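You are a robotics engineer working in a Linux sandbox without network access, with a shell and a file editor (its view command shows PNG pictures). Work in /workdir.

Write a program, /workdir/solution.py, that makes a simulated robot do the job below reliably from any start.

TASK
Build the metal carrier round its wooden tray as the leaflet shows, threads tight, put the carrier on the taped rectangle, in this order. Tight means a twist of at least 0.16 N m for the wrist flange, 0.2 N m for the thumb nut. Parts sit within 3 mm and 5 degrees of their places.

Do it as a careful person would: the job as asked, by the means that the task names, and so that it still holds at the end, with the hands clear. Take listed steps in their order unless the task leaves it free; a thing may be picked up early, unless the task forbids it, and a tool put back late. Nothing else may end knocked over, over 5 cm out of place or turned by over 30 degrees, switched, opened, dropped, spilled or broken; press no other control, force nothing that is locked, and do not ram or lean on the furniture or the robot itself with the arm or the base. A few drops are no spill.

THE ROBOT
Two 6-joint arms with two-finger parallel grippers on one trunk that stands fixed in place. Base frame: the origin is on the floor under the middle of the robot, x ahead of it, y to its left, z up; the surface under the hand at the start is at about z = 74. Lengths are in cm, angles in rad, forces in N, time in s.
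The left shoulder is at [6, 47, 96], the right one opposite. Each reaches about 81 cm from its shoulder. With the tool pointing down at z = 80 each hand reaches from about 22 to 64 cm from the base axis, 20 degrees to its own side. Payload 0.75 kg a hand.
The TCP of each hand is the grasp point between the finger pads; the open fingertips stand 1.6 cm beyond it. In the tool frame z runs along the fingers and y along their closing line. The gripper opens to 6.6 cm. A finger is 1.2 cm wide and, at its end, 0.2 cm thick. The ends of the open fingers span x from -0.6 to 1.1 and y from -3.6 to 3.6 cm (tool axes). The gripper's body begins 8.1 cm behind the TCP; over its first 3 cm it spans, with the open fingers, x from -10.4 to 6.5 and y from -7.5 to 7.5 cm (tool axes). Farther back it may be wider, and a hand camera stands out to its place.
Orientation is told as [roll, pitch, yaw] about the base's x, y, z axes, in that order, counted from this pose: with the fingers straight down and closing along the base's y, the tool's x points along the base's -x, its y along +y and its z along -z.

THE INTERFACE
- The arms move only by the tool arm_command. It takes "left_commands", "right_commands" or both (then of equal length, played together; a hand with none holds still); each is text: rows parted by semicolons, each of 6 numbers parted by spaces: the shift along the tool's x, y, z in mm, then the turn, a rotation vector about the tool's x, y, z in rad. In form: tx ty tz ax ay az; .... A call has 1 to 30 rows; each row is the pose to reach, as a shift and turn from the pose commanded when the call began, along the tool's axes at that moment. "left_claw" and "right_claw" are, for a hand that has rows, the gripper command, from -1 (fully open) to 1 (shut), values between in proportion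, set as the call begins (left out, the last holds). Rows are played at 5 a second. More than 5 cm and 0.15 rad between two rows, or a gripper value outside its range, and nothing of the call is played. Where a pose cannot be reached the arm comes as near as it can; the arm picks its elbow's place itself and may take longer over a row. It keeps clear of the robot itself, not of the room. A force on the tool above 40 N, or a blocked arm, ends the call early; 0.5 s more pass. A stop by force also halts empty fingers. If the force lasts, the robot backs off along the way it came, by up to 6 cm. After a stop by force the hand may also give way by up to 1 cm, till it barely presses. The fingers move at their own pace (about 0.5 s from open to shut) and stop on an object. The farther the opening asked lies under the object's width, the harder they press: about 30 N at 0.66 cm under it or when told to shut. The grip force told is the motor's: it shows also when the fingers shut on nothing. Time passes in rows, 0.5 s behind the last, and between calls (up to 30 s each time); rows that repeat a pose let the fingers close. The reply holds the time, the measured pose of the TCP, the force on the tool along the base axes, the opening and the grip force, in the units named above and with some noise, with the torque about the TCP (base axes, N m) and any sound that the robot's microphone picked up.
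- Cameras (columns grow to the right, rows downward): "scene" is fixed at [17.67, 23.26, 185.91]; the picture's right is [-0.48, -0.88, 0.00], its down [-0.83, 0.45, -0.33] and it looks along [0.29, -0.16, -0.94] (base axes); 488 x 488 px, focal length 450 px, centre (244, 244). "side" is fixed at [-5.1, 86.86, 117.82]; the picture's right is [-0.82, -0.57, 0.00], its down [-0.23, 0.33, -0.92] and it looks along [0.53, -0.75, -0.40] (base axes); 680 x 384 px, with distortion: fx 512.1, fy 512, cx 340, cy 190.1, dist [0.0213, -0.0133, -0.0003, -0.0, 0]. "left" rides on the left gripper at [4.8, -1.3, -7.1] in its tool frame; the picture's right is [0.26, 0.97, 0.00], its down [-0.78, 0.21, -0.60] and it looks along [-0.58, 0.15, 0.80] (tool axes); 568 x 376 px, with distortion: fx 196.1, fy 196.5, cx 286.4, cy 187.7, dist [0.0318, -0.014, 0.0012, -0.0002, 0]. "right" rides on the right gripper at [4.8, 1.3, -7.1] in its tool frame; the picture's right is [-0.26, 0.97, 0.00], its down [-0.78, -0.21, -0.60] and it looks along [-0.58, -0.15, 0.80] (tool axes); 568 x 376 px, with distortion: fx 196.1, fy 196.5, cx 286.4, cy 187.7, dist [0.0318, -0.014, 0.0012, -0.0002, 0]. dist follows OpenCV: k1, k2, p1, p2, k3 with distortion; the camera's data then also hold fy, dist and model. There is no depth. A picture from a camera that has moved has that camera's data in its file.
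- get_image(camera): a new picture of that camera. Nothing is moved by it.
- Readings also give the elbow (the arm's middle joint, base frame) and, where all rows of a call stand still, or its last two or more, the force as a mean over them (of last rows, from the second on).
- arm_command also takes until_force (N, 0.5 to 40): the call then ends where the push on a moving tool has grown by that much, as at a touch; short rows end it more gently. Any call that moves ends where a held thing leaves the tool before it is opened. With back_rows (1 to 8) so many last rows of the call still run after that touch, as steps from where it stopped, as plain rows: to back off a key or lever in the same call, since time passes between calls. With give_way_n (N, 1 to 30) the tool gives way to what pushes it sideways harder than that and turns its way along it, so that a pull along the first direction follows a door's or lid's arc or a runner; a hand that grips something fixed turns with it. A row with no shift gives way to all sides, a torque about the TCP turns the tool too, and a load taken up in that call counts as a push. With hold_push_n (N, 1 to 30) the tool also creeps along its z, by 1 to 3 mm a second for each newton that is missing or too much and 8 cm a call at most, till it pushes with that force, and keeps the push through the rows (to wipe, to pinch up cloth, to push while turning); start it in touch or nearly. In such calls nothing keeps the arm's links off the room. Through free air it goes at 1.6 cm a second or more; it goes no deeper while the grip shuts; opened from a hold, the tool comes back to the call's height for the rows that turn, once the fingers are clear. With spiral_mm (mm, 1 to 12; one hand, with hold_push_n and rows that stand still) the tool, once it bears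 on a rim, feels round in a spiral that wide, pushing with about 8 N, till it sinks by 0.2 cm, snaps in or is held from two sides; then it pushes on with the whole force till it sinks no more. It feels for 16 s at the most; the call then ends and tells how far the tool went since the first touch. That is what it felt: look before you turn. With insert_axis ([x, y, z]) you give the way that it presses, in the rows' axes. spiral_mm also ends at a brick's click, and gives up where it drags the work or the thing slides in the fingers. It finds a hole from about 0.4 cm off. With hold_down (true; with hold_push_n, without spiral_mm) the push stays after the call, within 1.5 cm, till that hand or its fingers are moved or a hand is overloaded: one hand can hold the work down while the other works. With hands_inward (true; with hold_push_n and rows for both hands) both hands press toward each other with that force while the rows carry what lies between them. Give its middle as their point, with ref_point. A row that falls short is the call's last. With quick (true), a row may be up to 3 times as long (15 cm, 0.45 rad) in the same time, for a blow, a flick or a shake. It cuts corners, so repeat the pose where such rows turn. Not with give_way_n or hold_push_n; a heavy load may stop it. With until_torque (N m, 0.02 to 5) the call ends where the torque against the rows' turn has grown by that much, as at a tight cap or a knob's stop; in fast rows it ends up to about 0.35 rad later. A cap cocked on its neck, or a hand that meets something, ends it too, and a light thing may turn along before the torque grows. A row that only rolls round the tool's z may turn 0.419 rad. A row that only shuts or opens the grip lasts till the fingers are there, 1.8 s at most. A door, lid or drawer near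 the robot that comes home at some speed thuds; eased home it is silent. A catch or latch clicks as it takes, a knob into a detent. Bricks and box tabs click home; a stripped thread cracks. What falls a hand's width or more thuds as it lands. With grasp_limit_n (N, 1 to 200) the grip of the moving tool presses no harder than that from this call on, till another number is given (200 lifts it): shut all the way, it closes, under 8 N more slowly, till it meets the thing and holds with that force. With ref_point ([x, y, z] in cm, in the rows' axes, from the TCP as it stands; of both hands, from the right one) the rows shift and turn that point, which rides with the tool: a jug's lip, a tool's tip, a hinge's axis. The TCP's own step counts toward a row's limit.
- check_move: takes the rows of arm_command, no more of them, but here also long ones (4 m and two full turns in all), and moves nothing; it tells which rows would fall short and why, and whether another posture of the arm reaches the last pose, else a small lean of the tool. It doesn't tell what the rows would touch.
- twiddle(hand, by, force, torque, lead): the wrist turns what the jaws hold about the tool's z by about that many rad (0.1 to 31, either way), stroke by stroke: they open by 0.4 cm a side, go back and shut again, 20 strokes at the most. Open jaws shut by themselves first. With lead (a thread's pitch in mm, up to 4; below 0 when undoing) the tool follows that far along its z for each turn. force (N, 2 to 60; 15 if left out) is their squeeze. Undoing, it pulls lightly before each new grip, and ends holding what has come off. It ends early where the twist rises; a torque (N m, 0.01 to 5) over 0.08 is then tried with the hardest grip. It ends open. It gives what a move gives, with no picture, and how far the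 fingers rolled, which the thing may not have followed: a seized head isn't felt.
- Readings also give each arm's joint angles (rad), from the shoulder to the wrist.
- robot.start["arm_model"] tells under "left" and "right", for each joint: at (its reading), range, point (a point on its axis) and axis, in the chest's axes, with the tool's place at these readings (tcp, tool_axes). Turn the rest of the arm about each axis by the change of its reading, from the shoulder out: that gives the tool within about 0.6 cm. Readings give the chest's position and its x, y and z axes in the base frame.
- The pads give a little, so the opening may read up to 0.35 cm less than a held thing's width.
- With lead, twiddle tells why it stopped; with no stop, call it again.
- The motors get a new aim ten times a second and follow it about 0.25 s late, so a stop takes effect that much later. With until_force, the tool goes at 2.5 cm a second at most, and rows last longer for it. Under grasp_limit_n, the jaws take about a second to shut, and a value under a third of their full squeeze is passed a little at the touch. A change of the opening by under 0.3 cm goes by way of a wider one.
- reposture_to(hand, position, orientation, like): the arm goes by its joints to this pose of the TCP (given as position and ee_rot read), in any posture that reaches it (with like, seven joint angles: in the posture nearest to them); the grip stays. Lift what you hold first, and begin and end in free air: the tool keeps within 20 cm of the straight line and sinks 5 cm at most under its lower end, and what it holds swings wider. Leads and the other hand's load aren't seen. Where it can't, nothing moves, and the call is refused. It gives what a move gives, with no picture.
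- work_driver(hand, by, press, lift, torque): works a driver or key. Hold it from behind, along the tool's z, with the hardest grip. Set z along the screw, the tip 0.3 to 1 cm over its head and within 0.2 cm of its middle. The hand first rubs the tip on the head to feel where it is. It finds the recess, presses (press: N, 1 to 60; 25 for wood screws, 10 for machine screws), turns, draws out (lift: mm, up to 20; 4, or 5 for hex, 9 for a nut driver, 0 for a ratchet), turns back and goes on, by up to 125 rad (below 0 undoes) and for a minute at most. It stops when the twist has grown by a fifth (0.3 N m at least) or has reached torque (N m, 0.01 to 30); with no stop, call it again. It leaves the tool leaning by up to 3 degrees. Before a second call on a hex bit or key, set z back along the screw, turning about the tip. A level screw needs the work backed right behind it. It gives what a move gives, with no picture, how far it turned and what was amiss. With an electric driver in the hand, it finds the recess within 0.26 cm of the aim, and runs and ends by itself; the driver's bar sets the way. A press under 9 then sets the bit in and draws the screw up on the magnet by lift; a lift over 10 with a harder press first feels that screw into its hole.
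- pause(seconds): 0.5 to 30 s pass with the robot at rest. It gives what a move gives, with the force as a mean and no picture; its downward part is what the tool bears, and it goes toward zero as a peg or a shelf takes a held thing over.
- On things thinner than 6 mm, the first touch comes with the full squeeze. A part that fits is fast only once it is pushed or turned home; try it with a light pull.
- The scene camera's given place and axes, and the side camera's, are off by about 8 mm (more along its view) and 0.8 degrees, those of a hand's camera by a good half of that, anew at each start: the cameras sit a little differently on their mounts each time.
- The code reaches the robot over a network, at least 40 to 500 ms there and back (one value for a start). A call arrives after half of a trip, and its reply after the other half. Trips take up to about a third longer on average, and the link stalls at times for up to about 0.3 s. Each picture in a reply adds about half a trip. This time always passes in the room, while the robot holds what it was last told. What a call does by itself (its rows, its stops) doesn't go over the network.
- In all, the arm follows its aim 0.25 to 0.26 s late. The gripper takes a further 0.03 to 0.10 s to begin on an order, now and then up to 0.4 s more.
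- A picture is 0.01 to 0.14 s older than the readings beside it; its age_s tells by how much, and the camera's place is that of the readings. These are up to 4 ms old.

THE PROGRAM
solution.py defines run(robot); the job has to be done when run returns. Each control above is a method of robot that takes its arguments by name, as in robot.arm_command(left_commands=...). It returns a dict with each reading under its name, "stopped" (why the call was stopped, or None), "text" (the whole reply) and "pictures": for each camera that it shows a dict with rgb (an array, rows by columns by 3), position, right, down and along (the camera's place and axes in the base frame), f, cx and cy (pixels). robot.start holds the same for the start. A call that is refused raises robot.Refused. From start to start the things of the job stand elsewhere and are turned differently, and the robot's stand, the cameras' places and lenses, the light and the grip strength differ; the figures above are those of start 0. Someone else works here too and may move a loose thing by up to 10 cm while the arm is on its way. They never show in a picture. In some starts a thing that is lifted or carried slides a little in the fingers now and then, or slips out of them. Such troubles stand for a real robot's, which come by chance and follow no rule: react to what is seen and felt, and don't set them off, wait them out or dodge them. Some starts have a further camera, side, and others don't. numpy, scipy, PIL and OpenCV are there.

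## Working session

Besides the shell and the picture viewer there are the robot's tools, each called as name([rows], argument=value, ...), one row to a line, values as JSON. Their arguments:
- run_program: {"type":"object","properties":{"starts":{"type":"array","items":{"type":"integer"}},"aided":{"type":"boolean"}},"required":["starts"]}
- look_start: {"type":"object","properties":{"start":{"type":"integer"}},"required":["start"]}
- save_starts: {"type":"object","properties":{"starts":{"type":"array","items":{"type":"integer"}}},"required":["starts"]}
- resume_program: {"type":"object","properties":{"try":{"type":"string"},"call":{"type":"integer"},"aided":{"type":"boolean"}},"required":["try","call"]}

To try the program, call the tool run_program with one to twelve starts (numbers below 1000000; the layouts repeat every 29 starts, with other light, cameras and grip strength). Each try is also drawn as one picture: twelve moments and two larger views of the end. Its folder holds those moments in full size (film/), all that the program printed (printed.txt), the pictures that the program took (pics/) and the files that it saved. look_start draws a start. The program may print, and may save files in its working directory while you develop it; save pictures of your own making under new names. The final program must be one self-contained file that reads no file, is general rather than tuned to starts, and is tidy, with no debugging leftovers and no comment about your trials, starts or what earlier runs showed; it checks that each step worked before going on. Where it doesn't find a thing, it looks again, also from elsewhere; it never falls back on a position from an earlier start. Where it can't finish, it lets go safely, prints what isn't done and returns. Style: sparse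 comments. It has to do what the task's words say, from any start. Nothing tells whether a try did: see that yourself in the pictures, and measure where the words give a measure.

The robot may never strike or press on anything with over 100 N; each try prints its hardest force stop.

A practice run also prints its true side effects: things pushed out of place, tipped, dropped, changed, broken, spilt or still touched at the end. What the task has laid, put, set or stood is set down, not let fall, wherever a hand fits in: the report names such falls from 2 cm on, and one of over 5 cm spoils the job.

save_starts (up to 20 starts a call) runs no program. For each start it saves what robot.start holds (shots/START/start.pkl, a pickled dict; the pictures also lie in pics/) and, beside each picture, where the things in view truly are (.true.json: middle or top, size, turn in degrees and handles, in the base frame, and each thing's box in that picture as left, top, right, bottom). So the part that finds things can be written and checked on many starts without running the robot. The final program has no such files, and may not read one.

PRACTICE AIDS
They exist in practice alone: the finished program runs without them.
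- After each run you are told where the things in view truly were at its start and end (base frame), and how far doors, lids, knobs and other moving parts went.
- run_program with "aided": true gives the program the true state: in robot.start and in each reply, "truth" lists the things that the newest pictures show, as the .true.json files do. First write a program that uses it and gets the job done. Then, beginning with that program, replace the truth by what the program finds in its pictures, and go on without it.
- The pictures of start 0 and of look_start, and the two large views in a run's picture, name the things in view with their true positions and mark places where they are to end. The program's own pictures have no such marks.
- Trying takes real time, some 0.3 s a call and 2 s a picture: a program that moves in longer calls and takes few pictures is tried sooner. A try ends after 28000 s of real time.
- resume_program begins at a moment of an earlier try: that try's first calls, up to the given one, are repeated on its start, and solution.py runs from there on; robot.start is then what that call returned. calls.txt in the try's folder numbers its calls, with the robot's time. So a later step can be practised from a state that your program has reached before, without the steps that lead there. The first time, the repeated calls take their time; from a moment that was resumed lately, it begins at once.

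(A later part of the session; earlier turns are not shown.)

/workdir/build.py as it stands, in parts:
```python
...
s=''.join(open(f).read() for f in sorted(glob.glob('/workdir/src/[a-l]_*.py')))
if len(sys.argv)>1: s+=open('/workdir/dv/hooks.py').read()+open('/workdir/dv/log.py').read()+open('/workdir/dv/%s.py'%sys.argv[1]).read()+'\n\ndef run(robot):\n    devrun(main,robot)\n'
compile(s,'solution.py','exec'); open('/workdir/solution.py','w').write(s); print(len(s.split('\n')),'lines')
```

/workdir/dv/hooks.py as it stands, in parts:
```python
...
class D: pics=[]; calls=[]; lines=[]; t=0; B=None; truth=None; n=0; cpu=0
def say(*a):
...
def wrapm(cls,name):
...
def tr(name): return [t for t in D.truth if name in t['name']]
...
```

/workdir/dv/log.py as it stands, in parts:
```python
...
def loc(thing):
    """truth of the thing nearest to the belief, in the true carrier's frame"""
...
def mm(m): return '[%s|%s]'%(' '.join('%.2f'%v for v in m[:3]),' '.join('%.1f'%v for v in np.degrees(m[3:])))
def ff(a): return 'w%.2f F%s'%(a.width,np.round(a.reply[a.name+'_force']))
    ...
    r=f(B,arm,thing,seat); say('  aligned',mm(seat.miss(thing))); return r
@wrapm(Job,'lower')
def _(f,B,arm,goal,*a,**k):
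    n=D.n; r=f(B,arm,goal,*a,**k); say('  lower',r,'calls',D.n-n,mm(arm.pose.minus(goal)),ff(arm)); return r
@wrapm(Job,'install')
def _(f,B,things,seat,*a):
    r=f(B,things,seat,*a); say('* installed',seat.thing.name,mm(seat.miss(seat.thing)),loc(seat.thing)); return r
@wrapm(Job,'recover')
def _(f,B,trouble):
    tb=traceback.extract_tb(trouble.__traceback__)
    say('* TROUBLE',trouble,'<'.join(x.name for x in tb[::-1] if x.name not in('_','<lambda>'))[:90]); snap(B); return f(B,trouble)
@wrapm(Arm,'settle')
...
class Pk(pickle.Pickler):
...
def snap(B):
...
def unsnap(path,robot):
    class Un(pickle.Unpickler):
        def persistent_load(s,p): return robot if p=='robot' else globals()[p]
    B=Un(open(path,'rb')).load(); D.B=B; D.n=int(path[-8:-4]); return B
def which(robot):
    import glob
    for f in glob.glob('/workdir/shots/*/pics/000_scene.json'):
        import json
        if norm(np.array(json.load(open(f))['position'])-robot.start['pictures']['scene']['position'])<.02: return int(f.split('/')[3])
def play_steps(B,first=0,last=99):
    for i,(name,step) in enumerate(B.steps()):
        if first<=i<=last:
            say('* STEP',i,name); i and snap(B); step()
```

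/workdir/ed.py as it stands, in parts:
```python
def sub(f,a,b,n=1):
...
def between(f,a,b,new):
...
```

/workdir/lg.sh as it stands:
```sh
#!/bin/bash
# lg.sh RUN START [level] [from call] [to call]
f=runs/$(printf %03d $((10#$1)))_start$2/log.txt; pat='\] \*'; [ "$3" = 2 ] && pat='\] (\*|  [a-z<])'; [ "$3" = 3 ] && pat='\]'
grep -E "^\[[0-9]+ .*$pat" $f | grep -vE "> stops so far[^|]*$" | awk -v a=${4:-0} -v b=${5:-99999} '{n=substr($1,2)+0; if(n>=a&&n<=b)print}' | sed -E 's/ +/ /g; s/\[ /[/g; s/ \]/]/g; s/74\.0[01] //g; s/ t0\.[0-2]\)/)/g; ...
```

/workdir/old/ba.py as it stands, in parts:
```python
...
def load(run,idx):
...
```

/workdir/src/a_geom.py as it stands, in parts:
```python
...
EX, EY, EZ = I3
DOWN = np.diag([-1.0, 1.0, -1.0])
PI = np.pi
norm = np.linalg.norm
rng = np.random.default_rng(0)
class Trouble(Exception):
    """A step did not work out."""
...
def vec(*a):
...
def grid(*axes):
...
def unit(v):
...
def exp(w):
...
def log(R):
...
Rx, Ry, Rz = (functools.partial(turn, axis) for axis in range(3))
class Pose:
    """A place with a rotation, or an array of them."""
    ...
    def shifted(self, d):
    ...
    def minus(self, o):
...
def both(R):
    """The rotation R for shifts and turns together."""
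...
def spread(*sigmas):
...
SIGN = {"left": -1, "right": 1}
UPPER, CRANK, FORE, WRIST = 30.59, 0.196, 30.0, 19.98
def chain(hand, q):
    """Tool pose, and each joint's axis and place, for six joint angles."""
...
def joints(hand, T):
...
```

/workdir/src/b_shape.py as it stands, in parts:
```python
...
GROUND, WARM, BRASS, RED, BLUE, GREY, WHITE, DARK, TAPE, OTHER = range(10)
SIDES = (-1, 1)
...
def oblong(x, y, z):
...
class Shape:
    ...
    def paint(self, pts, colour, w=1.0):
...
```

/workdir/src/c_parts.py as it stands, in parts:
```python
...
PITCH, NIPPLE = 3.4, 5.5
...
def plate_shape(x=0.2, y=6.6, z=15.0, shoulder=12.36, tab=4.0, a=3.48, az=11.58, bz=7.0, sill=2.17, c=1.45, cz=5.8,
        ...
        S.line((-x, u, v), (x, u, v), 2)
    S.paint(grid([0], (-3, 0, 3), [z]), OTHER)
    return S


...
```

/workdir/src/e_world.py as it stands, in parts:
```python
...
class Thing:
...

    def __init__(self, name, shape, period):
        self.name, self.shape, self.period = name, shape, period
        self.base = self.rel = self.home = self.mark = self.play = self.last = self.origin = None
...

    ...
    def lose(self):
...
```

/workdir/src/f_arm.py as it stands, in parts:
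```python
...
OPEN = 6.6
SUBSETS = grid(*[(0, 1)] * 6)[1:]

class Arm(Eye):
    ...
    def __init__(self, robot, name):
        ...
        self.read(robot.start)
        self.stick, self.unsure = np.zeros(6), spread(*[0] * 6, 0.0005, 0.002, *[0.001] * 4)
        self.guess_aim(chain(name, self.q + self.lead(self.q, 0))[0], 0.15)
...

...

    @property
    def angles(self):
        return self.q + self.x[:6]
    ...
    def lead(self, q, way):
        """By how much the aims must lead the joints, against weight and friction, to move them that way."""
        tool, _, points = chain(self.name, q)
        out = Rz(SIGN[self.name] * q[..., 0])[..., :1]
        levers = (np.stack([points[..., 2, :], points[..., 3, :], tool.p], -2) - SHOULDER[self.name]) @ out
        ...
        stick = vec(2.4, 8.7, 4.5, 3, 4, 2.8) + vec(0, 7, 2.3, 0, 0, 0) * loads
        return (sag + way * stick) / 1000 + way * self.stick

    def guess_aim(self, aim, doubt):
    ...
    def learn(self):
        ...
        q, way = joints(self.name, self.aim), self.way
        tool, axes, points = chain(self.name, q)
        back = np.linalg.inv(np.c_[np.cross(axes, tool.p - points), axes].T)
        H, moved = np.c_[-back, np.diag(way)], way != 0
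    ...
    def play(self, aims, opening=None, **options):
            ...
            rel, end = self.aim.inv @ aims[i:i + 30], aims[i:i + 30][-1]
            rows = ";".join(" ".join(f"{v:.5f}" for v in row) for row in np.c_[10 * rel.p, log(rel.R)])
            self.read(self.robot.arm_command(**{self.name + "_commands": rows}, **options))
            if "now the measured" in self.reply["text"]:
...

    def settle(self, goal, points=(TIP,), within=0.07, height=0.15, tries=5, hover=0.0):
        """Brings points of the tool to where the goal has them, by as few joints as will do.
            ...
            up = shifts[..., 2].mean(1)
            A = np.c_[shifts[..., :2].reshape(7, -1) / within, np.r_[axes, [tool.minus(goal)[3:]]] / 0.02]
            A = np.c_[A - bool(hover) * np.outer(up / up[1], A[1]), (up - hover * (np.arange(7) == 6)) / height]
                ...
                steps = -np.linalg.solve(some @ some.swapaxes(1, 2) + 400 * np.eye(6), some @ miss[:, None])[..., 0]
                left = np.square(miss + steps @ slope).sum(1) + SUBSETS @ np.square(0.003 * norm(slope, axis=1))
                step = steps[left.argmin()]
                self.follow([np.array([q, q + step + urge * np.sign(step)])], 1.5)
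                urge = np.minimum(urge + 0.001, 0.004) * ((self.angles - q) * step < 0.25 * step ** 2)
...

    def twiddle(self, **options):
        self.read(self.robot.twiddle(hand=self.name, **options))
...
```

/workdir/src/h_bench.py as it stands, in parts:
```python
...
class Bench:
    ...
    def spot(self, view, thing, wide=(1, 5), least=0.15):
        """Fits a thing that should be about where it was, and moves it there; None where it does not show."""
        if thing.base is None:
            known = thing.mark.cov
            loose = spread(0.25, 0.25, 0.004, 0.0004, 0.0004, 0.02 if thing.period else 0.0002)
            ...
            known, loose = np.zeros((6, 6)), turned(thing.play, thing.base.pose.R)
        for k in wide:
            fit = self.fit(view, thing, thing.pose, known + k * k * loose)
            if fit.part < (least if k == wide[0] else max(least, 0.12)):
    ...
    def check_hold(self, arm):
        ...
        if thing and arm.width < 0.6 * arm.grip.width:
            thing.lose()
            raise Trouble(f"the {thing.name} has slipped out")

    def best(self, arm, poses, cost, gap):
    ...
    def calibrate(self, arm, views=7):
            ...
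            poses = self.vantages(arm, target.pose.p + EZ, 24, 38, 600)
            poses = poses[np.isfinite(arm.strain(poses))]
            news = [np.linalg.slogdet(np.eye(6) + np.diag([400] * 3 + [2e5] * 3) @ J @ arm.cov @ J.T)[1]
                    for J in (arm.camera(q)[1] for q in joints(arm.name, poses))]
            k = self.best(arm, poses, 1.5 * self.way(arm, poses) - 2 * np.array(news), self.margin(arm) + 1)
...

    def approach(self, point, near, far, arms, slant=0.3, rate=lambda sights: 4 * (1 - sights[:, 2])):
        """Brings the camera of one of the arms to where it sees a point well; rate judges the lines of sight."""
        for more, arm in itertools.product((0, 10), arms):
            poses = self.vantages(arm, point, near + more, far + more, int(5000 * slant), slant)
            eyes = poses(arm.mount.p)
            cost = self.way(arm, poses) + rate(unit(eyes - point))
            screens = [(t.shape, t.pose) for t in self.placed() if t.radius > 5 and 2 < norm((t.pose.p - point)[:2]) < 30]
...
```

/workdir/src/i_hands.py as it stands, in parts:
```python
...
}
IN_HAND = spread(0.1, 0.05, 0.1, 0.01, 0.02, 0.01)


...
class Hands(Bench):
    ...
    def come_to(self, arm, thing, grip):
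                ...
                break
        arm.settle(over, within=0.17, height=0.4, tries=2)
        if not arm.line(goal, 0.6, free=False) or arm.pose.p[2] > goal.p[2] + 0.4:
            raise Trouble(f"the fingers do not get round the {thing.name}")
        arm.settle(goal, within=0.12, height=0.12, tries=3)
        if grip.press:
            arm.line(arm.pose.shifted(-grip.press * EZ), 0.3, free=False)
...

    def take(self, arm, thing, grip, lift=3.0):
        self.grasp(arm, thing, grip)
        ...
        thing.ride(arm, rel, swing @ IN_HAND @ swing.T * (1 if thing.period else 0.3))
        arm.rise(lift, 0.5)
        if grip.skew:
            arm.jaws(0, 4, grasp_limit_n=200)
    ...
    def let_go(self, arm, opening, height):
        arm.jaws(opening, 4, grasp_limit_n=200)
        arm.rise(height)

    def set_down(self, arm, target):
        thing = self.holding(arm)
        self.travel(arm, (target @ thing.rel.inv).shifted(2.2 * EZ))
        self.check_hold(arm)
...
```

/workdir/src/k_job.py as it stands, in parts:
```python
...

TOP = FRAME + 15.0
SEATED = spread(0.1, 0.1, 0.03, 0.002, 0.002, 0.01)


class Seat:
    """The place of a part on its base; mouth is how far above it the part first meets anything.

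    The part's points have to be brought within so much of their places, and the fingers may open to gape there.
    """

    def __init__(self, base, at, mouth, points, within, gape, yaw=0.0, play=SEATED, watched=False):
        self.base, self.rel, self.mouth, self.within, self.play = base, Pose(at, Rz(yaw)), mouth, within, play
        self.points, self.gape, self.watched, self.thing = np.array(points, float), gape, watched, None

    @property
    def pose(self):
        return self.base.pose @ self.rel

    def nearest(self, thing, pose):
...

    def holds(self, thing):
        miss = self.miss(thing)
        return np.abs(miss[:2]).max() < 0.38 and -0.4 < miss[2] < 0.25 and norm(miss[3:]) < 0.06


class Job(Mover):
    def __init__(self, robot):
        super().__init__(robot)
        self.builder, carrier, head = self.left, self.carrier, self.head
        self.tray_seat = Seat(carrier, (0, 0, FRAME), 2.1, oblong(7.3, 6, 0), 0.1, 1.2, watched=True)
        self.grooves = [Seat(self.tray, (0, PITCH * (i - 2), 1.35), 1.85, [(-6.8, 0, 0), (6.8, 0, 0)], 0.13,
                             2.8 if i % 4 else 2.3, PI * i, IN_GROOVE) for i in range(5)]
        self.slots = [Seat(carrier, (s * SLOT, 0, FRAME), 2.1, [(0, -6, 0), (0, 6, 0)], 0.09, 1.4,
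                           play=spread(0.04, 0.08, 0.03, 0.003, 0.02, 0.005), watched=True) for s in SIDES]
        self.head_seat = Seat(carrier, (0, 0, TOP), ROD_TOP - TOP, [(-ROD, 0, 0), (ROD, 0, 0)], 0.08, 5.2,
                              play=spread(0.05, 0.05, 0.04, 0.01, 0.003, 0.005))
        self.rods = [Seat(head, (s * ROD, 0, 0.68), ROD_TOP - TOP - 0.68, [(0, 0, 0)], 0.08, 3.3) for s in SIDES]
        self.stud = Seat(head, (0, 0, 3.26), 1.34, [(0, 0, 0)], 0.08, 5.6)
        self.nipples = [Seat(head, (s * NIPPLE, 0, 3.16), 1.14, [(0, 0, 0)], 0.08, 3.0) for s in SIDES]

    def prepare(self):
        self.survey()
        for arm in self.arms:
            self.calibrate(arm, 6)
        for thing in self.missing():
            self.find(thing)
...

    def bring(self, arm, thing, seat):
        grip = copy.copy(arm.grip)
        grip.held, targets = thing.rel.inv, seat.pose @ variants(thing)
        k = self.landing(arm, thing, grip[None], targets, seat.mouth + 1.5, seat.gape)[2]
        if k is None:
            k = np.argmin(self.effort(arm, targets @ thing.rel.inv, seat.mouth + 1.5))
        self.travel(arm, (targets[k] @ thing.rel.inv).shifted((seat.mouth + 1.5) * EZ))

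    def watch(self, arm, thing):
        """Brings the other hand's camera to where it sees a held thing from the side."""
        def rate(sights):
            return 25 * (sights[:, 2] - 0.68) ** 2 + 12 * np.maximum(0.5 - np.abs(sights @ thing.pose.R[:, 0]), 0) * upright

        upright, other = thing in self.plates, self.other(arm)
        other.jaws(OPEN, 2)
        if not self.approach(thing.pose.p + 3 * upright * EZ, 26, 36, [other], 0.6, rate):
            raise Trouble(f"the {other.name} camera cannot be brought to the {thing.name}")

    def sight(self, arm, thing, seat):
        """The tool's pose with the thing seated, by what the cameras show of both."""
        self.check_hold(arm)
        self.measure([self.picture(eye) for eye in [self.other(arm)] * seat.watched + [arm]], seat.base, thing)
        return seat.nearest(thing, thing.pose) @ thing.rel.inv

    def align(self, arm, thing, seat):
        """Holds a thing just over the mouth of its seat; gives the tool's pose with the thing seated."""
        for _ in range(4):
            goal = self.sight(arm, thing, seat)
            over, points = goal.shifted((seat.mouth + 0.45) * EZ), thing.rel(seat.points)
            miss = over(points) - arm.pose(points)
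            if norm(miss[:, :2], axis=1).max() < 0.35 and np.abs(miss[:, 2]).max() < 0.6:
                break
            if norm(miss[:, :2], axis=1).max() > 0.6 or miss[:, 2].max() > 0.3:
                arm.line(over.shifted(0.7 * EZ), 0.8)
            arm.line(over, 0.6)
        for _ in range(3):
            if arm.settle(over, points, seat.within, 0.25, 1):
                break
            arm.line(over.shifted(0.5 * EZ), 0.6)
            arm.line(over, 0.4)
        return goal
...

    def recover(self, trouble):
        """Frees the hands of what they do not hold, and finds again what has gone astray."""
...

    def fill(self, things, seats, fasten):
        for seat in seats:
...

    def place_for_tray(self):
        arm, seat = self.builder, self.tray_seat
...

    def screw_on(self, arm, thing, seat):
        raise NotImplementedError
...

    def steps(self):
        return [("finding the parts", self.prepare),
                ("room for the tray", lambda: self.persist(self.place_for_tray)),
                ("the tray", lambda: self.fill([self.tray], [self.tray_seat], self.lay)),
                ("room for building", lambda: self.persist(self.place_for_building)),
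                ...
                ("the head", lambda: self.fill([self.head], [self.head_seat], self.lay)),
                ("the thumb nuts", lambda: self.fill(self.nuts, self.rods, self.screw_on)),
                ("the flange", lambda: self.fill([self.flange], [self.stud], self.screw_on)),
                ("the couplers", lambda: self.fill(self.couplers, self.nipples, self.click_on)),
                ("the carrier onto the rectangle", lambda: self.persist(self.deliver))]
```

```bash
cd /workdir && python - <<'E'
from ed import *
f='src/f_arm.py'
sub(f,'''                left = np.square(miss + steps @ slope).sum(1) + SUBSETS @ np.square(0.003 * norm(slope, axis=1))
                step = steps[left.argmin()]
''','''                left, scatter = np.abs(miss + steps @ slope), SUBSETS @ np.square(0.002 * norm(slope, axis=1))
                step = steps[np.argmin(scatter + np.square(left).sum(1) + 100 * np.maximum(left.max(1) - 0.8, 0))]
''')
sub(f,'height=0.15, tries=5, hover=0.0):','height=0.15, tries=5, hover=0.0, lean=0.02):')
sub(f,'[tool.minus(goal)[3:]]] / 0.02]','[tool.minus(goal)[3:]]] / lean]')
sub(f,'SUBSETS =','STIFFNESS = vec(np.inf, 16000, 40000, np.inf, 5000, np.inf)\nSUBSETS =')
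sub(f,'''        self.stick, self.unsure = np.zeros(6)''','''        self.load, self.stick, self.unsure = 0.0, np.zeros(6)''')
sub(f,'''        tool, _, points = chain(self.name, q)
        out = Rz(''','''        tool, axes, points = chain(self.name, q)
        out = Rz(''')
sub(f,'''        return (sag + way * stick) / 1000 + way * self.stick
''','''        bend = self.load * np.cross(axes, tool.p[..., None, :] - points)[..., 2] / STIFFNESS
        return (sag + way * stick) / 1000 + way * self.stick + bend
''')
sub(f,'''            rows = ";".join(" ".join(f"{v:.5f}" for v in row) for row in np.c_[10 * rel.p, log(rel.R)])
''','''            turns = log(rel.R)
            turns -= 2 * PI * unit(turns) * (np.cumsum(norm(np.diff(turns, axis=0, prepend=0), axis=1) > PI) % 2)[:, None]
            rows = ";".join(" ".join(f"{v:.5f}" for v in row) for row in np.c_[10 * rel.p, turns])
''')
between(f,'    def twiddle(',None,'''    def bear(self, load):
        """Takes a change of the weight in the hand into account."""
        self.load = load
        self.unsure[:3, :3] += spread(0.02, 0.02, 0.08)

    def press(self, force):
        """Pushes straight down with about that force."""
        self.load -= force
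        self.follow([np.array([self.angles, self.angles + (0, 0.001, 0.001, 0, 0, 0)])], free=False)
        self.load += force

    def sway(self, turns):
        """Swings the aim about the wrist by these small turns, a row for each."""
        wrist = Pose(self.aim.p - WRIST * self.aim.R[:, 2])
        return self.play(wrist @ Pose(R=exp(turns)) @ wrist.inv @ self.aim)

    @property
    def spun(self):
        return SIGN[self.name] * self.q[5]

    def roll(self, angle, step=0.4, **options):
        """Turns the tool about its own axis and nothing else."""
        n = 1 + int(abs(angle) / step)
        return self.play(self.aim @ Pose(R=Rz(angle * np.minimum(np.arange(1, n + 3) / n, 1))), **options)
''')

f='src/c_parts.py'
sub(f,'''    S.paint(grid([0], (-3, 0, 3), [z]), OTHER)
''','')

f='src/e_world.py'
sub(f,'def __init__(self, name, shape, period):\n        self.name, self.shape, self.period = name, shape, period','def __init__(self, name, shape, period):\n        self.name, self.shape, self.period = name, shape, period')

f='src/h_bench.py'
between(f,'        for k in wide:\n            fit = self.fit(view, thing, thing.pose, known','        if thing.base is None:\n            d = fit','''        held, fit = thing.base in self.arms, None
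        for k in wide:
            again = k > wide[0]
            sag = 0.6 * (again and held)
            new = self.fit(view, thing, thing.pose.shifted(-sag * EZ), known + k * k * loose + spread(0, 0, sag, 0, 0, 0))
            if new.part < max(least, 0.12 * again):
                break
            if new.share > (fit.share + 0.05 if fit else 0.55) and new.share + 0.4 * new.tint > 0.85 and new.off < 5:
                fit = new
                if sag:
                    thing.home = thing.base.pose.inv @ fit.pose
                if not held:
                    break
        if fit is None:
            return None
''')
sub(f,'''    def approach(self, point, near, far, arms, slant=0.3, rate=lambda sights: 4 * (1 - sights[:, 2])):''','''    def approach(self, point, near, far, arms, slant=0.3, rate=lambda sights: 4 * (1 - unit(sights)[:, 2])):''')
sub(f,'int(5000 * slant), slant)','int(16000 * slant ** 2), slant)')
sub(f,'''            eyes = poses(arm.mount.p)
            cost = self.way(arm, poses) + rate(unit(eyes - point))''','''            poses = poses[np.isfinite(arm.strain(poses))]
            eyes = poses(arm.mount.p)
            cost = self.way(arm, poses) + rate(eyes - point)''')
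sub(f,'''            thing.lose()
            raise Trouble(f"the {thing.name} has slipped out")''','''            thing.lose()
            arm.bear(0)
            raise Trouble(f"the {thing.name} has slipped out")''')

f='src/i_hands.py'
sub(f,'IN_HAND = spread(0.1, 0.05, 0.1, 0.01, 0.02, 0.01)\n','IN_HAND = spread(0.12, 0.05, 0.12, 0.01, 0.025, 0.01)\nWEIGHTS = {"tray": 0.8, "cartridge": 0.6, "plate": 1.6, "head": 4.0}\n')
sub(f,'''        arm.settle(goal, within=0.12, height=0.12, tries=3)
''','''        arm.settle(goal, within=0.11, height=0.12 + grip.press, tries=4)
''')
sub(f,'arm.settle(over, within=0.17, height=0.4, tries=2)','arm.settle(over, within=0.15, height=0.4, tries=3)')
sub(f,'def take(self, arm, thing, grip, lift=3.0):','def take(self, arm, thing, grip, lift=3.8):')
sub(f,'''        arm.rise(lift, 0.5)
''','''        arm.bear(WEIGHTS.get(thing.name, 0.3))
        arm.rise(lift, 0.5)
''')
sub(f,'''        arm.jaws(opening, 4, grasp_limit_n=200)
        arm.rise(height)''','''        arm.bear(0)
        arm.rest()
        arm.jaws(opening, 4, grasp_limit_n=200)
        arm.rise(height, 0.6)''')
sub(f,'.shifted(2.2 * EZ))','.shifted(2.8 * EZ))')

f='src/k_job.py'
between(f,'TOP = FRAME','    @property\n    def pose','''TOP = FRAME + 15.0
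HOVER = 0.7
SEATED = spread(0.1, 0.1, 0.03, 0.002, 0.002, 0.01)


class Seat:
    """The place of a part on its base.

    The part first meets something at the height of the mouth and slides down to that of the floor. Its points have to
    be brought within so much of their places, or else it is swayed by so much along x and y. The fingers open to gape.
    """

    def __init__(self, base, at, mouth, points, within, gape, yaw=0.0, play=SEATED, floor=0.0, sway=(0, 0), watched=False):
        self.base, self.rel, self.mouth, self.floor, self.play = base, Pose(at, Rz(yaw)), mouth, floor, play
        self.points, self.within, self.sway, self.gape = np.array(points, float), within, sway, gape
        self.watched, self.thing = watched, None

''')
between(f,'    def holds(self, thing):','    def prepare(','''    def holds(self, thing):
        miss = self.miss(thing)
        return np.abs(miss[:2]).max() < 0.6 and -0.45 < miss[2] < self.floor + 0.3 and norm(miss[3:]) < 0.065

    def adopt(self, thing, play):
        """Lets a thing ride on the base where it is, turned by its symmetry to match the seat."""
        thing.ride(self.base, self.base.pose.inv @ thing.pose @ self.nearest(thing, thing.pose).inv @ self.pose, play)


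class Job(Mover):
    def __init__(self, robot):
        super().__init__(robot)
        self.builder, self.witness, carrier, head, axis = self.left, [], self.carrier, self.head, [(0, 0, 0)]
        self.tray_seat = Seat(carrier, (0, 0, FRAME), 2.1, oblong(7.3, 6, 0), 0.08, 1.2, sway=(0.5, 0.4), watched=True)
        self.grooves = [Seat(self.tray, (0, PITCH * (i - 2), 1.35), 1.85, [(-6.8, 0, 0), (6.8, 0, 0)], 0.09,
                             2.8 if i % 4 else 2.3, PI * i, IN_GROOVE, sway=(0.4, 0.2)) for i in range(5)]
        self.slots = [Seat(carrier, (s * SLOT, 0, FRAME), 2.15, [(0, -6, 0), (0, 6, 0)], 0.08, 1.4, sway=(0.6, 0),
                           play=spread(0.04, 0.08, 0.03, 0.003, 0.02, 0.005), watched=True) for s in SIDES]
        self.head_seat = Seat(carrier, (0, 0, TOP), ROD_TOP - TOP, [(-ROD, 0, 0), (ROD, 0, 0)], 0.06, 5.2, sway=(0.4, 0.4),
                              play=spread(0.03, 0.03, 0.04, 0.01, 0.003, 0.003), watched=True)
        self.rods = [Seat(head, (s * ROD, 0, 0.68), ROD_TOP - TOP - 0.68, axis, 0.05, 3.3, floor=0.7) for s in SIDES]
        self.stud = Seat(head, (0, 0, 3.26), 1.34, axis, 0.05, 5.2, floor=0.7)
        self.nipples = [Seat(head, (s * NIPPLE, 0, 3.16), 1.14, axis, 0.05, 2.6, floor=0.6) for s in SIDES]

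''')
between(f,'    def bring(','    def recover(','''    def bring(self, arm, thing, seat):
        grip = copy.copy(arm.grip)
        grip.held, targets = thing.rel.inv, seat.pose @ variants(thing)
        k = self.landing(arm, thing, grip[None], targets, seat.mouth + 1.5, seat.gape)[2]
        if k is None:
            k = np.argmin(self.effort(arm, targets @ thing.rel.inv, seat.mouth + 1.5))
        self.travel(arm, (targets[k] @ thing.rel.inv).shifted((seat.mouth + 2.3) * EZ))

    def watch(self, arm, thing):
        """Brings the other hand's camera to where it sees a held thing from the side."""
        def rate(sights):
            edge_on = np.maximum(0.5 - np.abs(unit(sights) @ thing.pose.R[:, 0]), 0) * upright
            return 50 * (unit(sights)[:, 2] - 0.6) ** 2 + 25 * edge_on + 0.3 * norm(sights, axis=1)

        upright, other = thing in self.plates, self.other(arm)
        other.jaws(OPEN, 2)
        self.witness = [other] * bool(self.approach(thing.pose.p + 3 * upright * EZ, 22, 38, [other], 1.0, rate))

    def sight(self, arm, thing, seat):
        """The tool's pose with the thing seated, by what the cameras show of both."""
        self.check_hold(arm)
        self.measure([self.picture(eye) for eye in self.witness + [arm]], seat.base, thing)
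        return seat.nearest(thing, thing.pose) @ thing.rel.inv

    def align(self, arm, thing, seat):
        """Brings a thing near the mouth of its seat; gives the tool's pose with the thing seated."""
        for _ in range(4):
            goal = self.sight(arm, thing, seat)
            over, points = goal.shifted((seat.mouth + HOVER) * EZ), thing.rel(seat.points)
            miss = over(points) - arm.pose(points)
            if np.abs(miss).max() < 0.65:
                break
            if miss[:, 2].max() > 0.3:
                arm.rise(miss[:, 2].max() + 0.2)
            arm.line(over.shifted(0.2 * EZ), 0.6)
        return goal

    def feel(self, arm, thing, seat):
        """Sways a thing to and fro through its place under a light push."""
        t = np.linspace(0, 1, 31)[1:, None]
        bearing = PI * t + rng.uniform(0, PI)
        path = np.sin(6 * PI * t) * np.c_[np.cos(bearing), np.sin(bearing)] if seat.sway[1] else np.sin(4 * PI * t) * (1, 0)
        path = (path * seat.sway) @ seat.pose.R[:, :2].T
        down = thing.pose.p - arm.pose(-WRIST * EZ)
        arm.press(3)
        arm.sway(np.cross(down, path) / (down @ down))

    def lower(self, arm, thing, seat, goal):
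        """Goes down by short stages, feeling round where it is held up; tells whether it got to the floor."""
        def height():
            return (arm.pose @ thing.rel).p[2] - (goal @ thing.rel).p[2]

        patience = 2 * any(seat.sway)
        for _ in range(16):
            before = height()
            arm.line(goal.shifted(max(before - 0.75, seat.floor - 0.3) * EZ), 0.3, free=False)
            if height() < seat.floor + 0.28 - 0.1 * (height() < before - 0.1):
                return True
            if height() > before - 0.2:
                if not patience:
                    return False
                patience -= 1
                self.feel(arm, thing, seat)
        return False

    def insert(self, arm, thing, seat):
        """Dips a thing into the mouth of its seat, again and again if need be, and lowers it."""
        for i in range(8):
            goal = self.align(arm, thing, seat).shifted(min(i, 3) * rng.normal(size=3) * (0.025, 0.025, 0))
            mouth = goal.shifted((seat.mouth - 0.1) * EZ)
            arm.settle(mouth, thing.rel(seat.points), seat.within, 0.2, 10, HOVER, 0.015)
            arm.dip(mouth.p[2] - 0.5)
            if self.lower(arm, thing, seat, goal):
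                self.sight(arm, thing, seat)
                if seat.holds(thing):
                    return
            arm.rise(goal.p[2] + seat.mouth + HOVER + 0.2 - arm.pose.p[2], 0.5)
        raise Trouble(f"the {thing.name} does not go into its place")

    def install(self, things, seat):
        """Takes one of the things to a seat, and sees that it is there."""
        arm, self.witness = self.builder, []
        if not self.holding(arm):
            self.fetch([t for t in things if t.on(self.carrier)] or things, seat)
        thing = self.holding(arm)
        self.bring(arm, thing, seat)
        if seat.watched:
            self.watch(arm, thing)
        self.insert(arm, thing, seat)
        if seat in self.nipples:
            self.click(arm, thing, seat)
        if seat in self.slots:
            arm.settle(seat.nearest(thing, thing.pose) @ thing.rel.inv, within=0.08, height=0.5, lean=0.03)
        seat.adopt(thing, 4 * SEATED + seat.play + spread(0, 0, 0.3 * seat.floor, 0, 0, 0))
        self.let_go(arm, seat.gape, arm.grip.above + 1)
        self.measure([self.picture(eye) for eye in self.witness + [arm]], thing)
        if not seat.holds(thing):
            raise Trouble(f"the {thing.name} does not sit right")
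        thing.home, thing.play, seat.thing = seat.rel, seat.play + spread(0, 0, seat.floor, 0, 0, 0), thing

''')
between(f,'    def fill(','    def place_for_tray(','''    def fill(self, things, seats, fasten=None):
        for seat in seats:
            if not seat.thing:
                self.persist(self.install, [t for t in things if all(s.thing is not t for s in seats)], seat)
            if fasten:
                self.persist(fasten, seat)

''')
between(f,'    def screw_on(','    def steps(','''    def click(self, arm, thing, seat):
        raise NotImplementedError

    def tighten(self, seat):
        raise NotImplementedError

''')
sub(f,', self.lay))','))',0); sub(f,'self.screw_on','self.tighten',0); sub(f,', self.click_on))','))')

f='dv/log.py'
between(f,"@wrapm(Job,'lower')","@wrapm(Job,'install')",'''@wrapm(Job,'lower')
def _(f,B,arm,thing,seat,goal):
    say('  dipped',mm(seat.miss(thing)),ff(arm),loc(thing)); n=D.n; r=f(B,arm,thing,seat,goal); say('  lower',r,'calls',D.n-n,mm(seat.miss(thing)),ff(arm),loc(thing)); return r
@wrapm(Job,'feel')
def _(f,B,arm,thing,seat):
    a=seat.miss(thing); f(B,arm,thing,seat); say('  feel',mm(a),'->',mm(seat.miss(thing)),ff(arm))
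@wrapm(Job,'watch')
def _(f,B,arm,thing):
    f(B,arm,thing); o=B.other(arm); d=o.pose(o.mount.p)-thing.pose.p; say('  watch',len(B.witness),'dist %.0f'%norm(d),np.round(unit(d)@thing.pose.R,2))
''')
sub(f,"    B=Un(open(path,'rb')).load(); D.B=B; D.n=int(path[-8:-4]); return B",'''    B=Un(open(path,'rb')).load(); D.B=B; D.n=int(path[-8:-4])
    for a in B.arms: a.__dict__.setdefault('load',0.0)
    N=Job(robot) if 0 else None
    return B
def reseat(B):
    """new Seat objects for an old snapshot"""
    N=copy.copy(B); init=Mover.__init__; Mover.__init__=lambda s,r:None; Job.__init__(N,None); Mover.__init__=init; N.builder=B.builder
    al=lambda J:[J.tray_seat,*J.grooves,*J.slots,J.head_seat,*J.rods,J.stud,*J.nipples]
    for a,b in zip(al(B),al(N)): b.thing=a.thing
    D.B=N; return N''')
E
cat > dv/e6.py <<'E'
def tt(thing):
    L=tr(thing.name)
    if not L: return None
    return min(L,key=lambda t:norm(np.array(t.get('centre',t.get('top')))-thing.pose.p))
def st(arm,thing,seat,tag): say('* ',tag,mm(seat.miss(thing)),ff(arm),'M',arm.reply[arm.name+'_moment'],'spun %.2f'%arm.spun,'ff',arm.reply[arm.name+'_finger_force'],loc(thing))
def tighten(B,seat):
    arm,thing=B.builder,seat.thing; snap(B)
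    grips=GRIPS[thing.name][:]; grips.gape=seat.gape
    q=joints(arm.name,thing.pose@grips.pose); grip=grips[np.argmin(np.abs(SIGN[arm.name]*(q[:,5]-arm.x[5])+2.7))]
    B.come_to(arm,thing,grip); N=len([s for s in B.rods+[B.stud] if s.thing])
    for i in range(20):
        arm.jaws(0,6,grasp_limit_n=12); st(arm,thing,seat,'shut')
        done=arm.roll(2.9-arm.spun,until_torque=.1); st(arm,thing,seat,'rolled %s'%done)
        if not done:
            arm.rest(); st(arm,thing,seat,'rest')
            if arm.spun<2.4 and seat.miss(thing)[2]<.3:
                arm.jaws(0,4,grasp_limit_n=200); st(arm,thing,seat,'hard')
                for k in range(12):
                    arm.roll(.015,.005); st(arm,thing,seat,'  more %d'%k)
                    if abs(arm.reply[arm.name+'_moment'][2])>(.45 if N==2 else .33): break
                arm.rest(); st(arm,thing,seat,'rest'); break
        arm.jaws(seat.gape,3,grasp_limit_n=200); arm.roll(-2.8-arm.spun)
        try: B.measure([B.picture(arm)],thing)
        except Unseen: say('* unseen')
        goal=Pose((thing.pose@grip.pose).p,Rz(arm.pose.yaw+PI)@DOWN)
        arm.settle(goal,[grip.pad],.08,.12,6,lean=.012)
    B.let_go(arm,seat.gape,3); B.measure([B.picture(arm)],thing); st(arm,thing,seat,'done'); snap(B)
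def click(B,arm,thing,seat):
    snap(B)
    for F in (5,10,15,20,26):
        arm.press(F); st(arm,thing,seat,'pushed %d'%F)
        if 'click' in arm.reply['text']: break
    arm.rest(); st(arm,thing,seat,'rest'); arm.dip(arm.pose.p[2]+.6); st(arm,thing,seat,'pulled')
Job.tighten=tighten; Job.click=click
def rec(B,trouble,f=Job.recover):
    D.cpu+=1
    if D.cpu>3: say('* TROUBLE',trouble); raise RuntimeError('stop')
    f(B,trouble)
Job.recover=rec
def main(robot):
    B=reseat(unsnap('/workdir/runs/009_start33/snap0475.pkl',robot)); B.left.load=.3
    try: play_steps(B,7)
    finally: snap(B)
E
python build.py e6 && python -c "import solution"
```

```text
2467 lines
```

resume_program(try="009_start33", call=475, aided=true)

```text
start 33: the program ran to its end; ended at 1821 s after 602 calls; force stops 2, the hardest at 40 N; side effects: none; picture: runs/011_start33/film.png
truly, at the start (base frame, cm): carrier middle [46.8, 5.0, 82.9], turned -90.0 degrees; short wooden tray middle [42.4, 30.8, 75.1], turned -81.0 degrees; inert cartridge middle [35.0, 49.1, 75.4], turned 10.0 degrees; inert cartridge middle [38.3, 49.6, 75.4], turned 10.0 degrees; inert cartridge middle [41.7, 50.0, 75.4], turned 10.0 degrees; inert cartridge middle [45.1, 50.5, 75.4], turned 10.0 degrees; inert cartridge middle [48.4, 51.0, 75.4], turned 10.0 degrees; pierced side plate middle [59.7, 43.3, 82.5], turned 12.0 degrees; pierced side plate middle [64.6, 44.4, 82.5], turned 12.0 degrees; air cylinder head middle [31.3, -5.1, 76.3], turned 89.0 degrees; thumb nut middle [60.6, 14.0, 74.7], turned -1.0 degrees; thumb nut middle [46.6, -21.5, 74.7], turned -11.0 degrees; wrist flange middle [65.9, 19.9, 75.8], turned 46.0 degrees; blue air coupler middle [60.3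, 28.1, 75.4], turned 130.0 degrees; blue air coupler middle [62.1, -15.5, 75.4], turned -102.0 degrees; taped rectangle top [42.5, -28.5, 74.0], turned -90.0 degrees
truly, at the end (base frame, cm): carrier middle [42.3, -28.3, 82.9], turned -90.0 degrees; short wooden tray middle [43.2, -28.2, 75.5], turned 90.0 degrees; inert cartridge middle [50.0, -28.3, 75.7], turned 9.0 degrees; inert cartridge middle [36.2, -28.1, 75.7], turned 1.0 degrees; inert cartridge middle [39.9, -28.2, 75.7], turned -180.0 degrees; inert cartridge middle [46.6, -28.1, 75.7], turned -179.0 degrees; inert cartridge middle [43.2, -28.1, 75.7], turned 154.0 degrees; pierced side plate middle [43.1, -20.2, 81.9], turned -90.0 degrees; pierced side plate middle [43.0, -36.4, 81.9], turned 90.0 degrees; air cylinder head middle [43.1, -28.4, 91.7], turned -90.0 degrees; thumb nut middle [43.1, -18.7, 90.9], turned -45.0 degrees; thumb nut middle [43.0, -38.1, 91.0], turned -82.0 degrees; wrist flange middle [43.1, -28.4, 94.6], turned -128.0 degrees; blue air coupler middle [43.1, -22.9, 94.3], turned 0.0 degrees; blue air coupler middle [43.0, -33.9, 94.3], turned -143.0 degrees; taped rectangle top [42.5, -28.5, 74.0], turned -90.0 degrees
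[1077 1821s p98] real 1669 cpu 35
```

```bash
cd /workdir && W=190 ./lg.sh 11 33 2 475 640 | grep -v "settle" | sed -E 's/ p[0-9]+\]/]/' | head -75
```

```text
[475 0s] * STEP 7 the thumb nuts
[477 861s] sight nut [0.17 -0.13 4.11|0.8 -0.0 -0.0] w2.49 F[-2. -0. -8.] T[-9.59 -0.13 21.] y-63 t1
[479 864s] sight nut [0.16 -0.10 2.59|-0.0 0.1 -0.0] w2.49 F[-2. -0. 3.] T[-9.59 -0.03 19.5] y-63 t1
[479 864s] aligned [0.16 -0.10 2.59|-0.0 0.1 -0.0]
[482 868s] dipped [-0.00 -0.01 1.21|-0.5 1.0 0.0] w2.49 F[-2. 2. 2.] T[-9.59 -0.03 18.1] y-63 t2
[483 869s] lower True calls 1 [-0.08 0.08 0.73|-0.1 0.1 -0.0] w2.49 F[7. -4. 8.] T[-9.69 -0.04 17.5] y-63 t0
[484 869s] * TROUBLE the head is not where it should be measure<sight<insert<install<persist
[493 896s] sight nut [-0.13 -0.29 4.02|-0.1 -0.4 -0.0] w2.49 F[6. -3. -3.] T[-9.78 -0.25 20.9] y-168 t1
[495 898s] sight nut [0.06 -0.14 2.73|0.2 -0.2 0.0] w2.49 F[1. -0. 4.] T[-9.59 -0.13 19.6] y-168 t1
[495 898s] aligned [0.06 -0.14 2.73|0.2 -0.2 0.0]
[498 902s] dipped [-0.04 0.02 1.65|-0.6 0.3 0.0] w2.49 F[-12. 5. 5.] T[-9.59 -0.13 18.5] y-168 t1
[499 904s] lower True calls 1 [-0.13 0.07 0.66|-0.5 0.3 0.0] w2.49 F[7. -3. 5.] T[-9.69 -0.04 17.5] y-168 t0
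[500 904s] sight nut [-0.10 -0.05 0.60|-0.1 -0.4 -0.0] w2.49 F[7. -3. 5.] T[-9.69 -0.04 17.5] y-168 t0
[504 908s] * installed nut [-0.07 -0.04 0.63|-0.1 -0.4 -0.0] T[-9.69 -0.04 17.5] y-168 t0
[511 918s] * shut [-0.04 -0.00 0.59|0.0 -0.0 0.0] w2.51 F[-3. 1. 0.] M [-0.13, -0.12, 0.06] spun -2.74 ff 11.4 T[-9.79 -0.05 17.6] y-168 t0
[512 922s] * rolled True [-0.04 -0.00 0.59|0.0 -0.0 0.0] w2.51 F[0. 1. 0.] M [0.11, 0.13, -0.01] spun 2.90 ff 11.3 T[-9.79 -0.05 17.5] y-131 t0
[518 931s] * shut [-0.01 0.04 0.62|-0.0 -0.0 -0.0] w2.52 F[-4. 3. 0.] M [-0.18, -0.07, 0.01] spun -2.81 ff 11.2 T[-9.69 -0.04 17.5] y-131 t0
[519 936s] * rolled True [-0.01 0.04 0.62|-0.0 -0.0 -0.0] w2.51 F[6. -2. 0.] M [0.15, 0.29, 0.03] spun 2.89 ff 11.2 T[-9.69 -0.04 17.4] y-96 t0
[526 947s] * shut [-0.02 0.03 0.52|0.0 -0.0 0.0] w2.52 F[1. 1. -1.] M [0.15, 0.09, -0.05] spun -2.79 ff 11.6 T[-9.7 0.06 17.4] y-96 t0
[527 952s] * rolled True [-0.02 0.03 0.52|0.0 -0.0 0.0] w2.46 F[3. -1. 1.] M [0.16, 0.12, 0.02] spun 2.90 ff 9.9 T[-9.69 -0.04 17.3] y-55 t0
[533 961s] * shut [-0.04 0.01 0.42|0.0 -0.0 0.0] w2.42 F[-1. 2. 0.] M [-0.17, -0.12, 0.04] spun -2.80 ff 11.8 T[-9.69 -0.04 17.3] y-55 t0
[534 966s] * rolled True [-0.04 0.01 0.42|0.0 -0.0 0.0] w2.42 F[-2. 3. -0.] M [-0.08, -0.24, 0.06] spun 2.89 ff 12.0 T[-9.69 -0.04 17.2] y-20 t0
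[538 973s] * shut [-0.04 0.03 0.33|0.0 -0.0 0.0] w2.48 F[8. -3. 1.] M [0.21, 0.32, 0.0] spun -2.80 ff 10.8 T[-9.69 -0.04 17.2] y-20 t0
[539 979s] * rolled True [-0.04 0.03 0.33|0.0 -0.0 0.0] w2.47 F[1. 2. -1.] M [-0.2, -0.15, 0.1] spun 2.89 ff 11.1 T[-9.69 -0.04 17.1] y12 t0
[545 988s] * shut [-0.03 0.04 0.24|-0.0 0.0 0.0] w2.52 F[0. 0. 0.] M [-0.11, -0.08, 0.04] spun -2.80 ff 11.4 T[-9.69 -0.04 17.1] y12 t0
[546 994s] * rolled True [-0.03 0.04 0.24|-0.0 0.0 0.0] w2.52 F[-2. 1. 0.] M [0.0, -0.13, 0.0] spun 2.89 ff 11.3 T[-9.69 -0.04 17.] y46 t0
[550 1001s] * shut [-0.02 0.04 0.18|-0.0 0.0 0.0] w2.54 F[10. -4. 4.] M [0.24, 0.3, -0.01] spun -2.80 ff 11.6 T[-9.69 -0.04 17.] y46 t0
[551 1008s] <arm_command> stopped in row 17 (left hand): the torque grew by the amount asked; the commanded pose is now the measured one
[551 1008s] * rolled False [-0.02 0.04 0.18|-0.0 0.0 0.0] w2.46 F[0. 0. -2.] M [-0.16, -0.03, -0.05] spun 2.89 ff 11.7 T[-9.69 -0.04 16.9] y98 t0
[552 1009s] * rest [-0.02 0.04 0.18|-0.0 0.0 0.0] w2.46 F[1. 0. -8.] M [-0.17, -0.09, -0.03] spun 2.88 ff 11.8 T[-9.69 -0.04 16.9] y99 t0
[562 1022s] * shut [0.00 0.04 0.07|-0.0 0.0 0.0] w2.50 F[-7. 3. -3.] M [-0.18, -0.18, 0.07] spun -2.81 ff 10.9 T[-9.69 -0.04 16.9] y99 t0
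[563 1025s] <arm_command> stopped in row 10 (left hand): the held thing left the tool; the commanded pose is now the measured one
[563 1025s] * rolled False [0.00 0.04 0.07|-0.0 0.0 0.0] w0.00 F[-1. 0. 1.] M [-0.05, 0.03, 0.02] spun 0.01 ff 2.8 T[-9.69 0.13 16.9] y44 t0
[564 1026s] * rest [0.00 0.04 0.07|-0.0 0.0 0.0] w0.00 F[2. -0. -3.] M [0.01, 0.2, 0.0] spun 0.01 ff 18.6 T[-9.69 0.13 16.9] y44 t0
[565 1028s] * hard [0.00 0.04 0.07|-0.0 0.0 0.0] w0.00 F[1. 1. -5.] M [-0.07, 0.06, 0.01] spun 0.01 ff 18.3 T[-9.69 0.13 16.9] y44 t0
[566 1029s] * more 0 [0.00 0.04 0.07|-0.0 0.0 0.0] w0.00 F[2. 0. -4.] M [0.02, 0.23, 0.05] spun 0.01 ff 18.8 T[-9.69 0.13 16.9] y44 t0
[567 1031s] * more 1 [0.00 0.04 0.07|-0.0 0.0 0.0] w0.00 F[2. -0. -4.] M [-0.12, -0.12, 0.05] spun 0.03 ff 19.2 T[-9.69 0.13 16.9] y44 t0
[568 1033s] * more 2 [0.00 0.04 0.07|-0.0 0.0 0.0] w0.00 F[6. -2. -2.] M [-0.11, 0.03, 0.04] spun 0.05 ff 18.8 T[-9.69 0.13 16.9] y44 t0
[569 1035s] * more 3 [0.00 0.04 0.07|-0.0 0.0 0.0] w0.00 F[4. -2. -2.] M [-0.07, 0.04, 0.06] spun 0.05 ff 18.9 T[-9.69 0.13 16.9] y44 t0
[570 1036s] * more 4 [0.00 0.04 0.07|-0.0 0.0 0.0] w0.00 F[3. -2. -3.] M [-0.09, 0.06, 0.08] spun 0.08 ff 18.7 T[-9.69 0.13 16.9] y44 t0
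[571 1038s] * more 5 [0.00 0.04 0.07|-0.0 0.0 0.0] w0.00 F[4. -2. -2.] M [-0.07, 0.04, 0.09] spun 0.09 ff 18.6 T[-9.69 0.13 16.9] y44 t0
[572 1040s] * more 6 [0.00 0.04 0.07|-0.0 0.0 0.0] w0.00 F[5. -4. -2.] M [0.13, 0.06, 0.01] spun 0.11 ff 18.8 T[-9.69 0.13 16.9] y44 t0
[573 1042s] * more 7 [0.00 0.04 0.07|-0.0 0.0 0.0] w0.00 F[0. -0. -4.] M [-0.12, -0.04, 0.07] spun 0.12 ff 19.5 T[-9.69 0.13 16.9] y44 t0
[574 1043s] * more 8 [0.00 0.04 0.07|-0.0 0.0 0.0] w0.00 F[2. -2. -3.] M [0.17, 0.17, 0.0] spun 0.14 ff 18.9 T[-9.69 0.13 16.9] y44 t0
[575 1045s] * more 9 [0.00 0.04 0.07|-0.0 0.0 0.0] w0.00 F[1. -0. -2.] M [-0.01, 0.2, 0.09] spun 0.15 ff 18.6 T[-9.69 0.13 16.9] y44 t0
[576 1047s] * more 10 [0.00 0.04 0.07|-0.0 0.0 0.0] w0.00 F[5. -4. 0.] M [0.23, 0.26, -0.02] spun 0.17 ff 18.6 T[-9.69 0.13 16.9] y44 t0
[577 1049s] * more 11 [0.00 0.04 0.07|-0.0 0.0 0.0] w0.00 F[1. 0. -2.] M [-0.05, 0.17, 0.07] spun 0.17 ff 19.0 T[-9.69 0.13 16.9] y44 t0
[578 1050s] * rest [0.00 0.04 0.07|-0.0 0.0 0.0] w0.00 F[2. -0. -4.] M [-0.02, 0.21, -0.02] spun 0.17 ff 18.8 T[-9.69 0.13 16.9] y44 t0
[582 1054s] * done [-0.01 0.04 0.06|-0.0 0.0 0.0] w3.32 F[1. 1. -8.] M [-0.07, -0.33, -0.07] spun 0.17 ff 0.0 T[-9.69 0.13 16.9] y44 t0
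[582 1054s] * take right nut (46.64 -21.85 y-0.0) lean0 skew0 cost0.0
[595 1075s] taken w2.44 F[3. 2. -7.] inhand [0.02 -0.02 0.17] T[41.69 12.24 4.8] y89 t0
[603 1087s] * set_down nut (29.50 0.50 y0.0) -> (29.63 0.52 y-0.4)
[603 1087s] * take left nut (29.63 0.52 y-0.4) lean0 skew0 cost0.0
[620 1115s] taken w2.45 F[-0. 0. -7.] inhand [0.29 -0.04 0.19] T[23.15 -8.19 5.] y88 t2
[622 1119s] sight nut [0.47 0.17 4.20|1.1 -0.3 0.0] w2.45 F[5. -7. -4.] T[9.89 0.23 21.2] y169 t2
[624 1121s] sight nut [0.19 -0.09 2.80|0.3 -0.2 0.0] w2.45 F[3. -4. 4.] T[9.63 -0.02 19.8] y169 t1
[624 1121s] aligned [0.19 -0.09 2.80|0.3 -0.2 0.0]
[635 1133s] dipped [0.06 0.22 1.55|-0.0 1.0 -0.0] w2.45 F[-12. 12. 0.] T[9.59 0.18 18.6] y169 t1
[636 1135s] lower False calls 1 [0.09 0.16 1.56|0.8 -0.3 0.0] w2.45 F[12. -14. 3.] T[9.59 0.18 18.6] y169 t1
[638 1137s] sight nut [0.18 0.15 2.91|1.1 -0.6 0.0] w2.45 F[0. -1. -7.] T[9.59 0.18 19.9] y169 t2
[638 1137s] aligned [0.18 0.15 2.91|1.1 -0.6 0.0]
```

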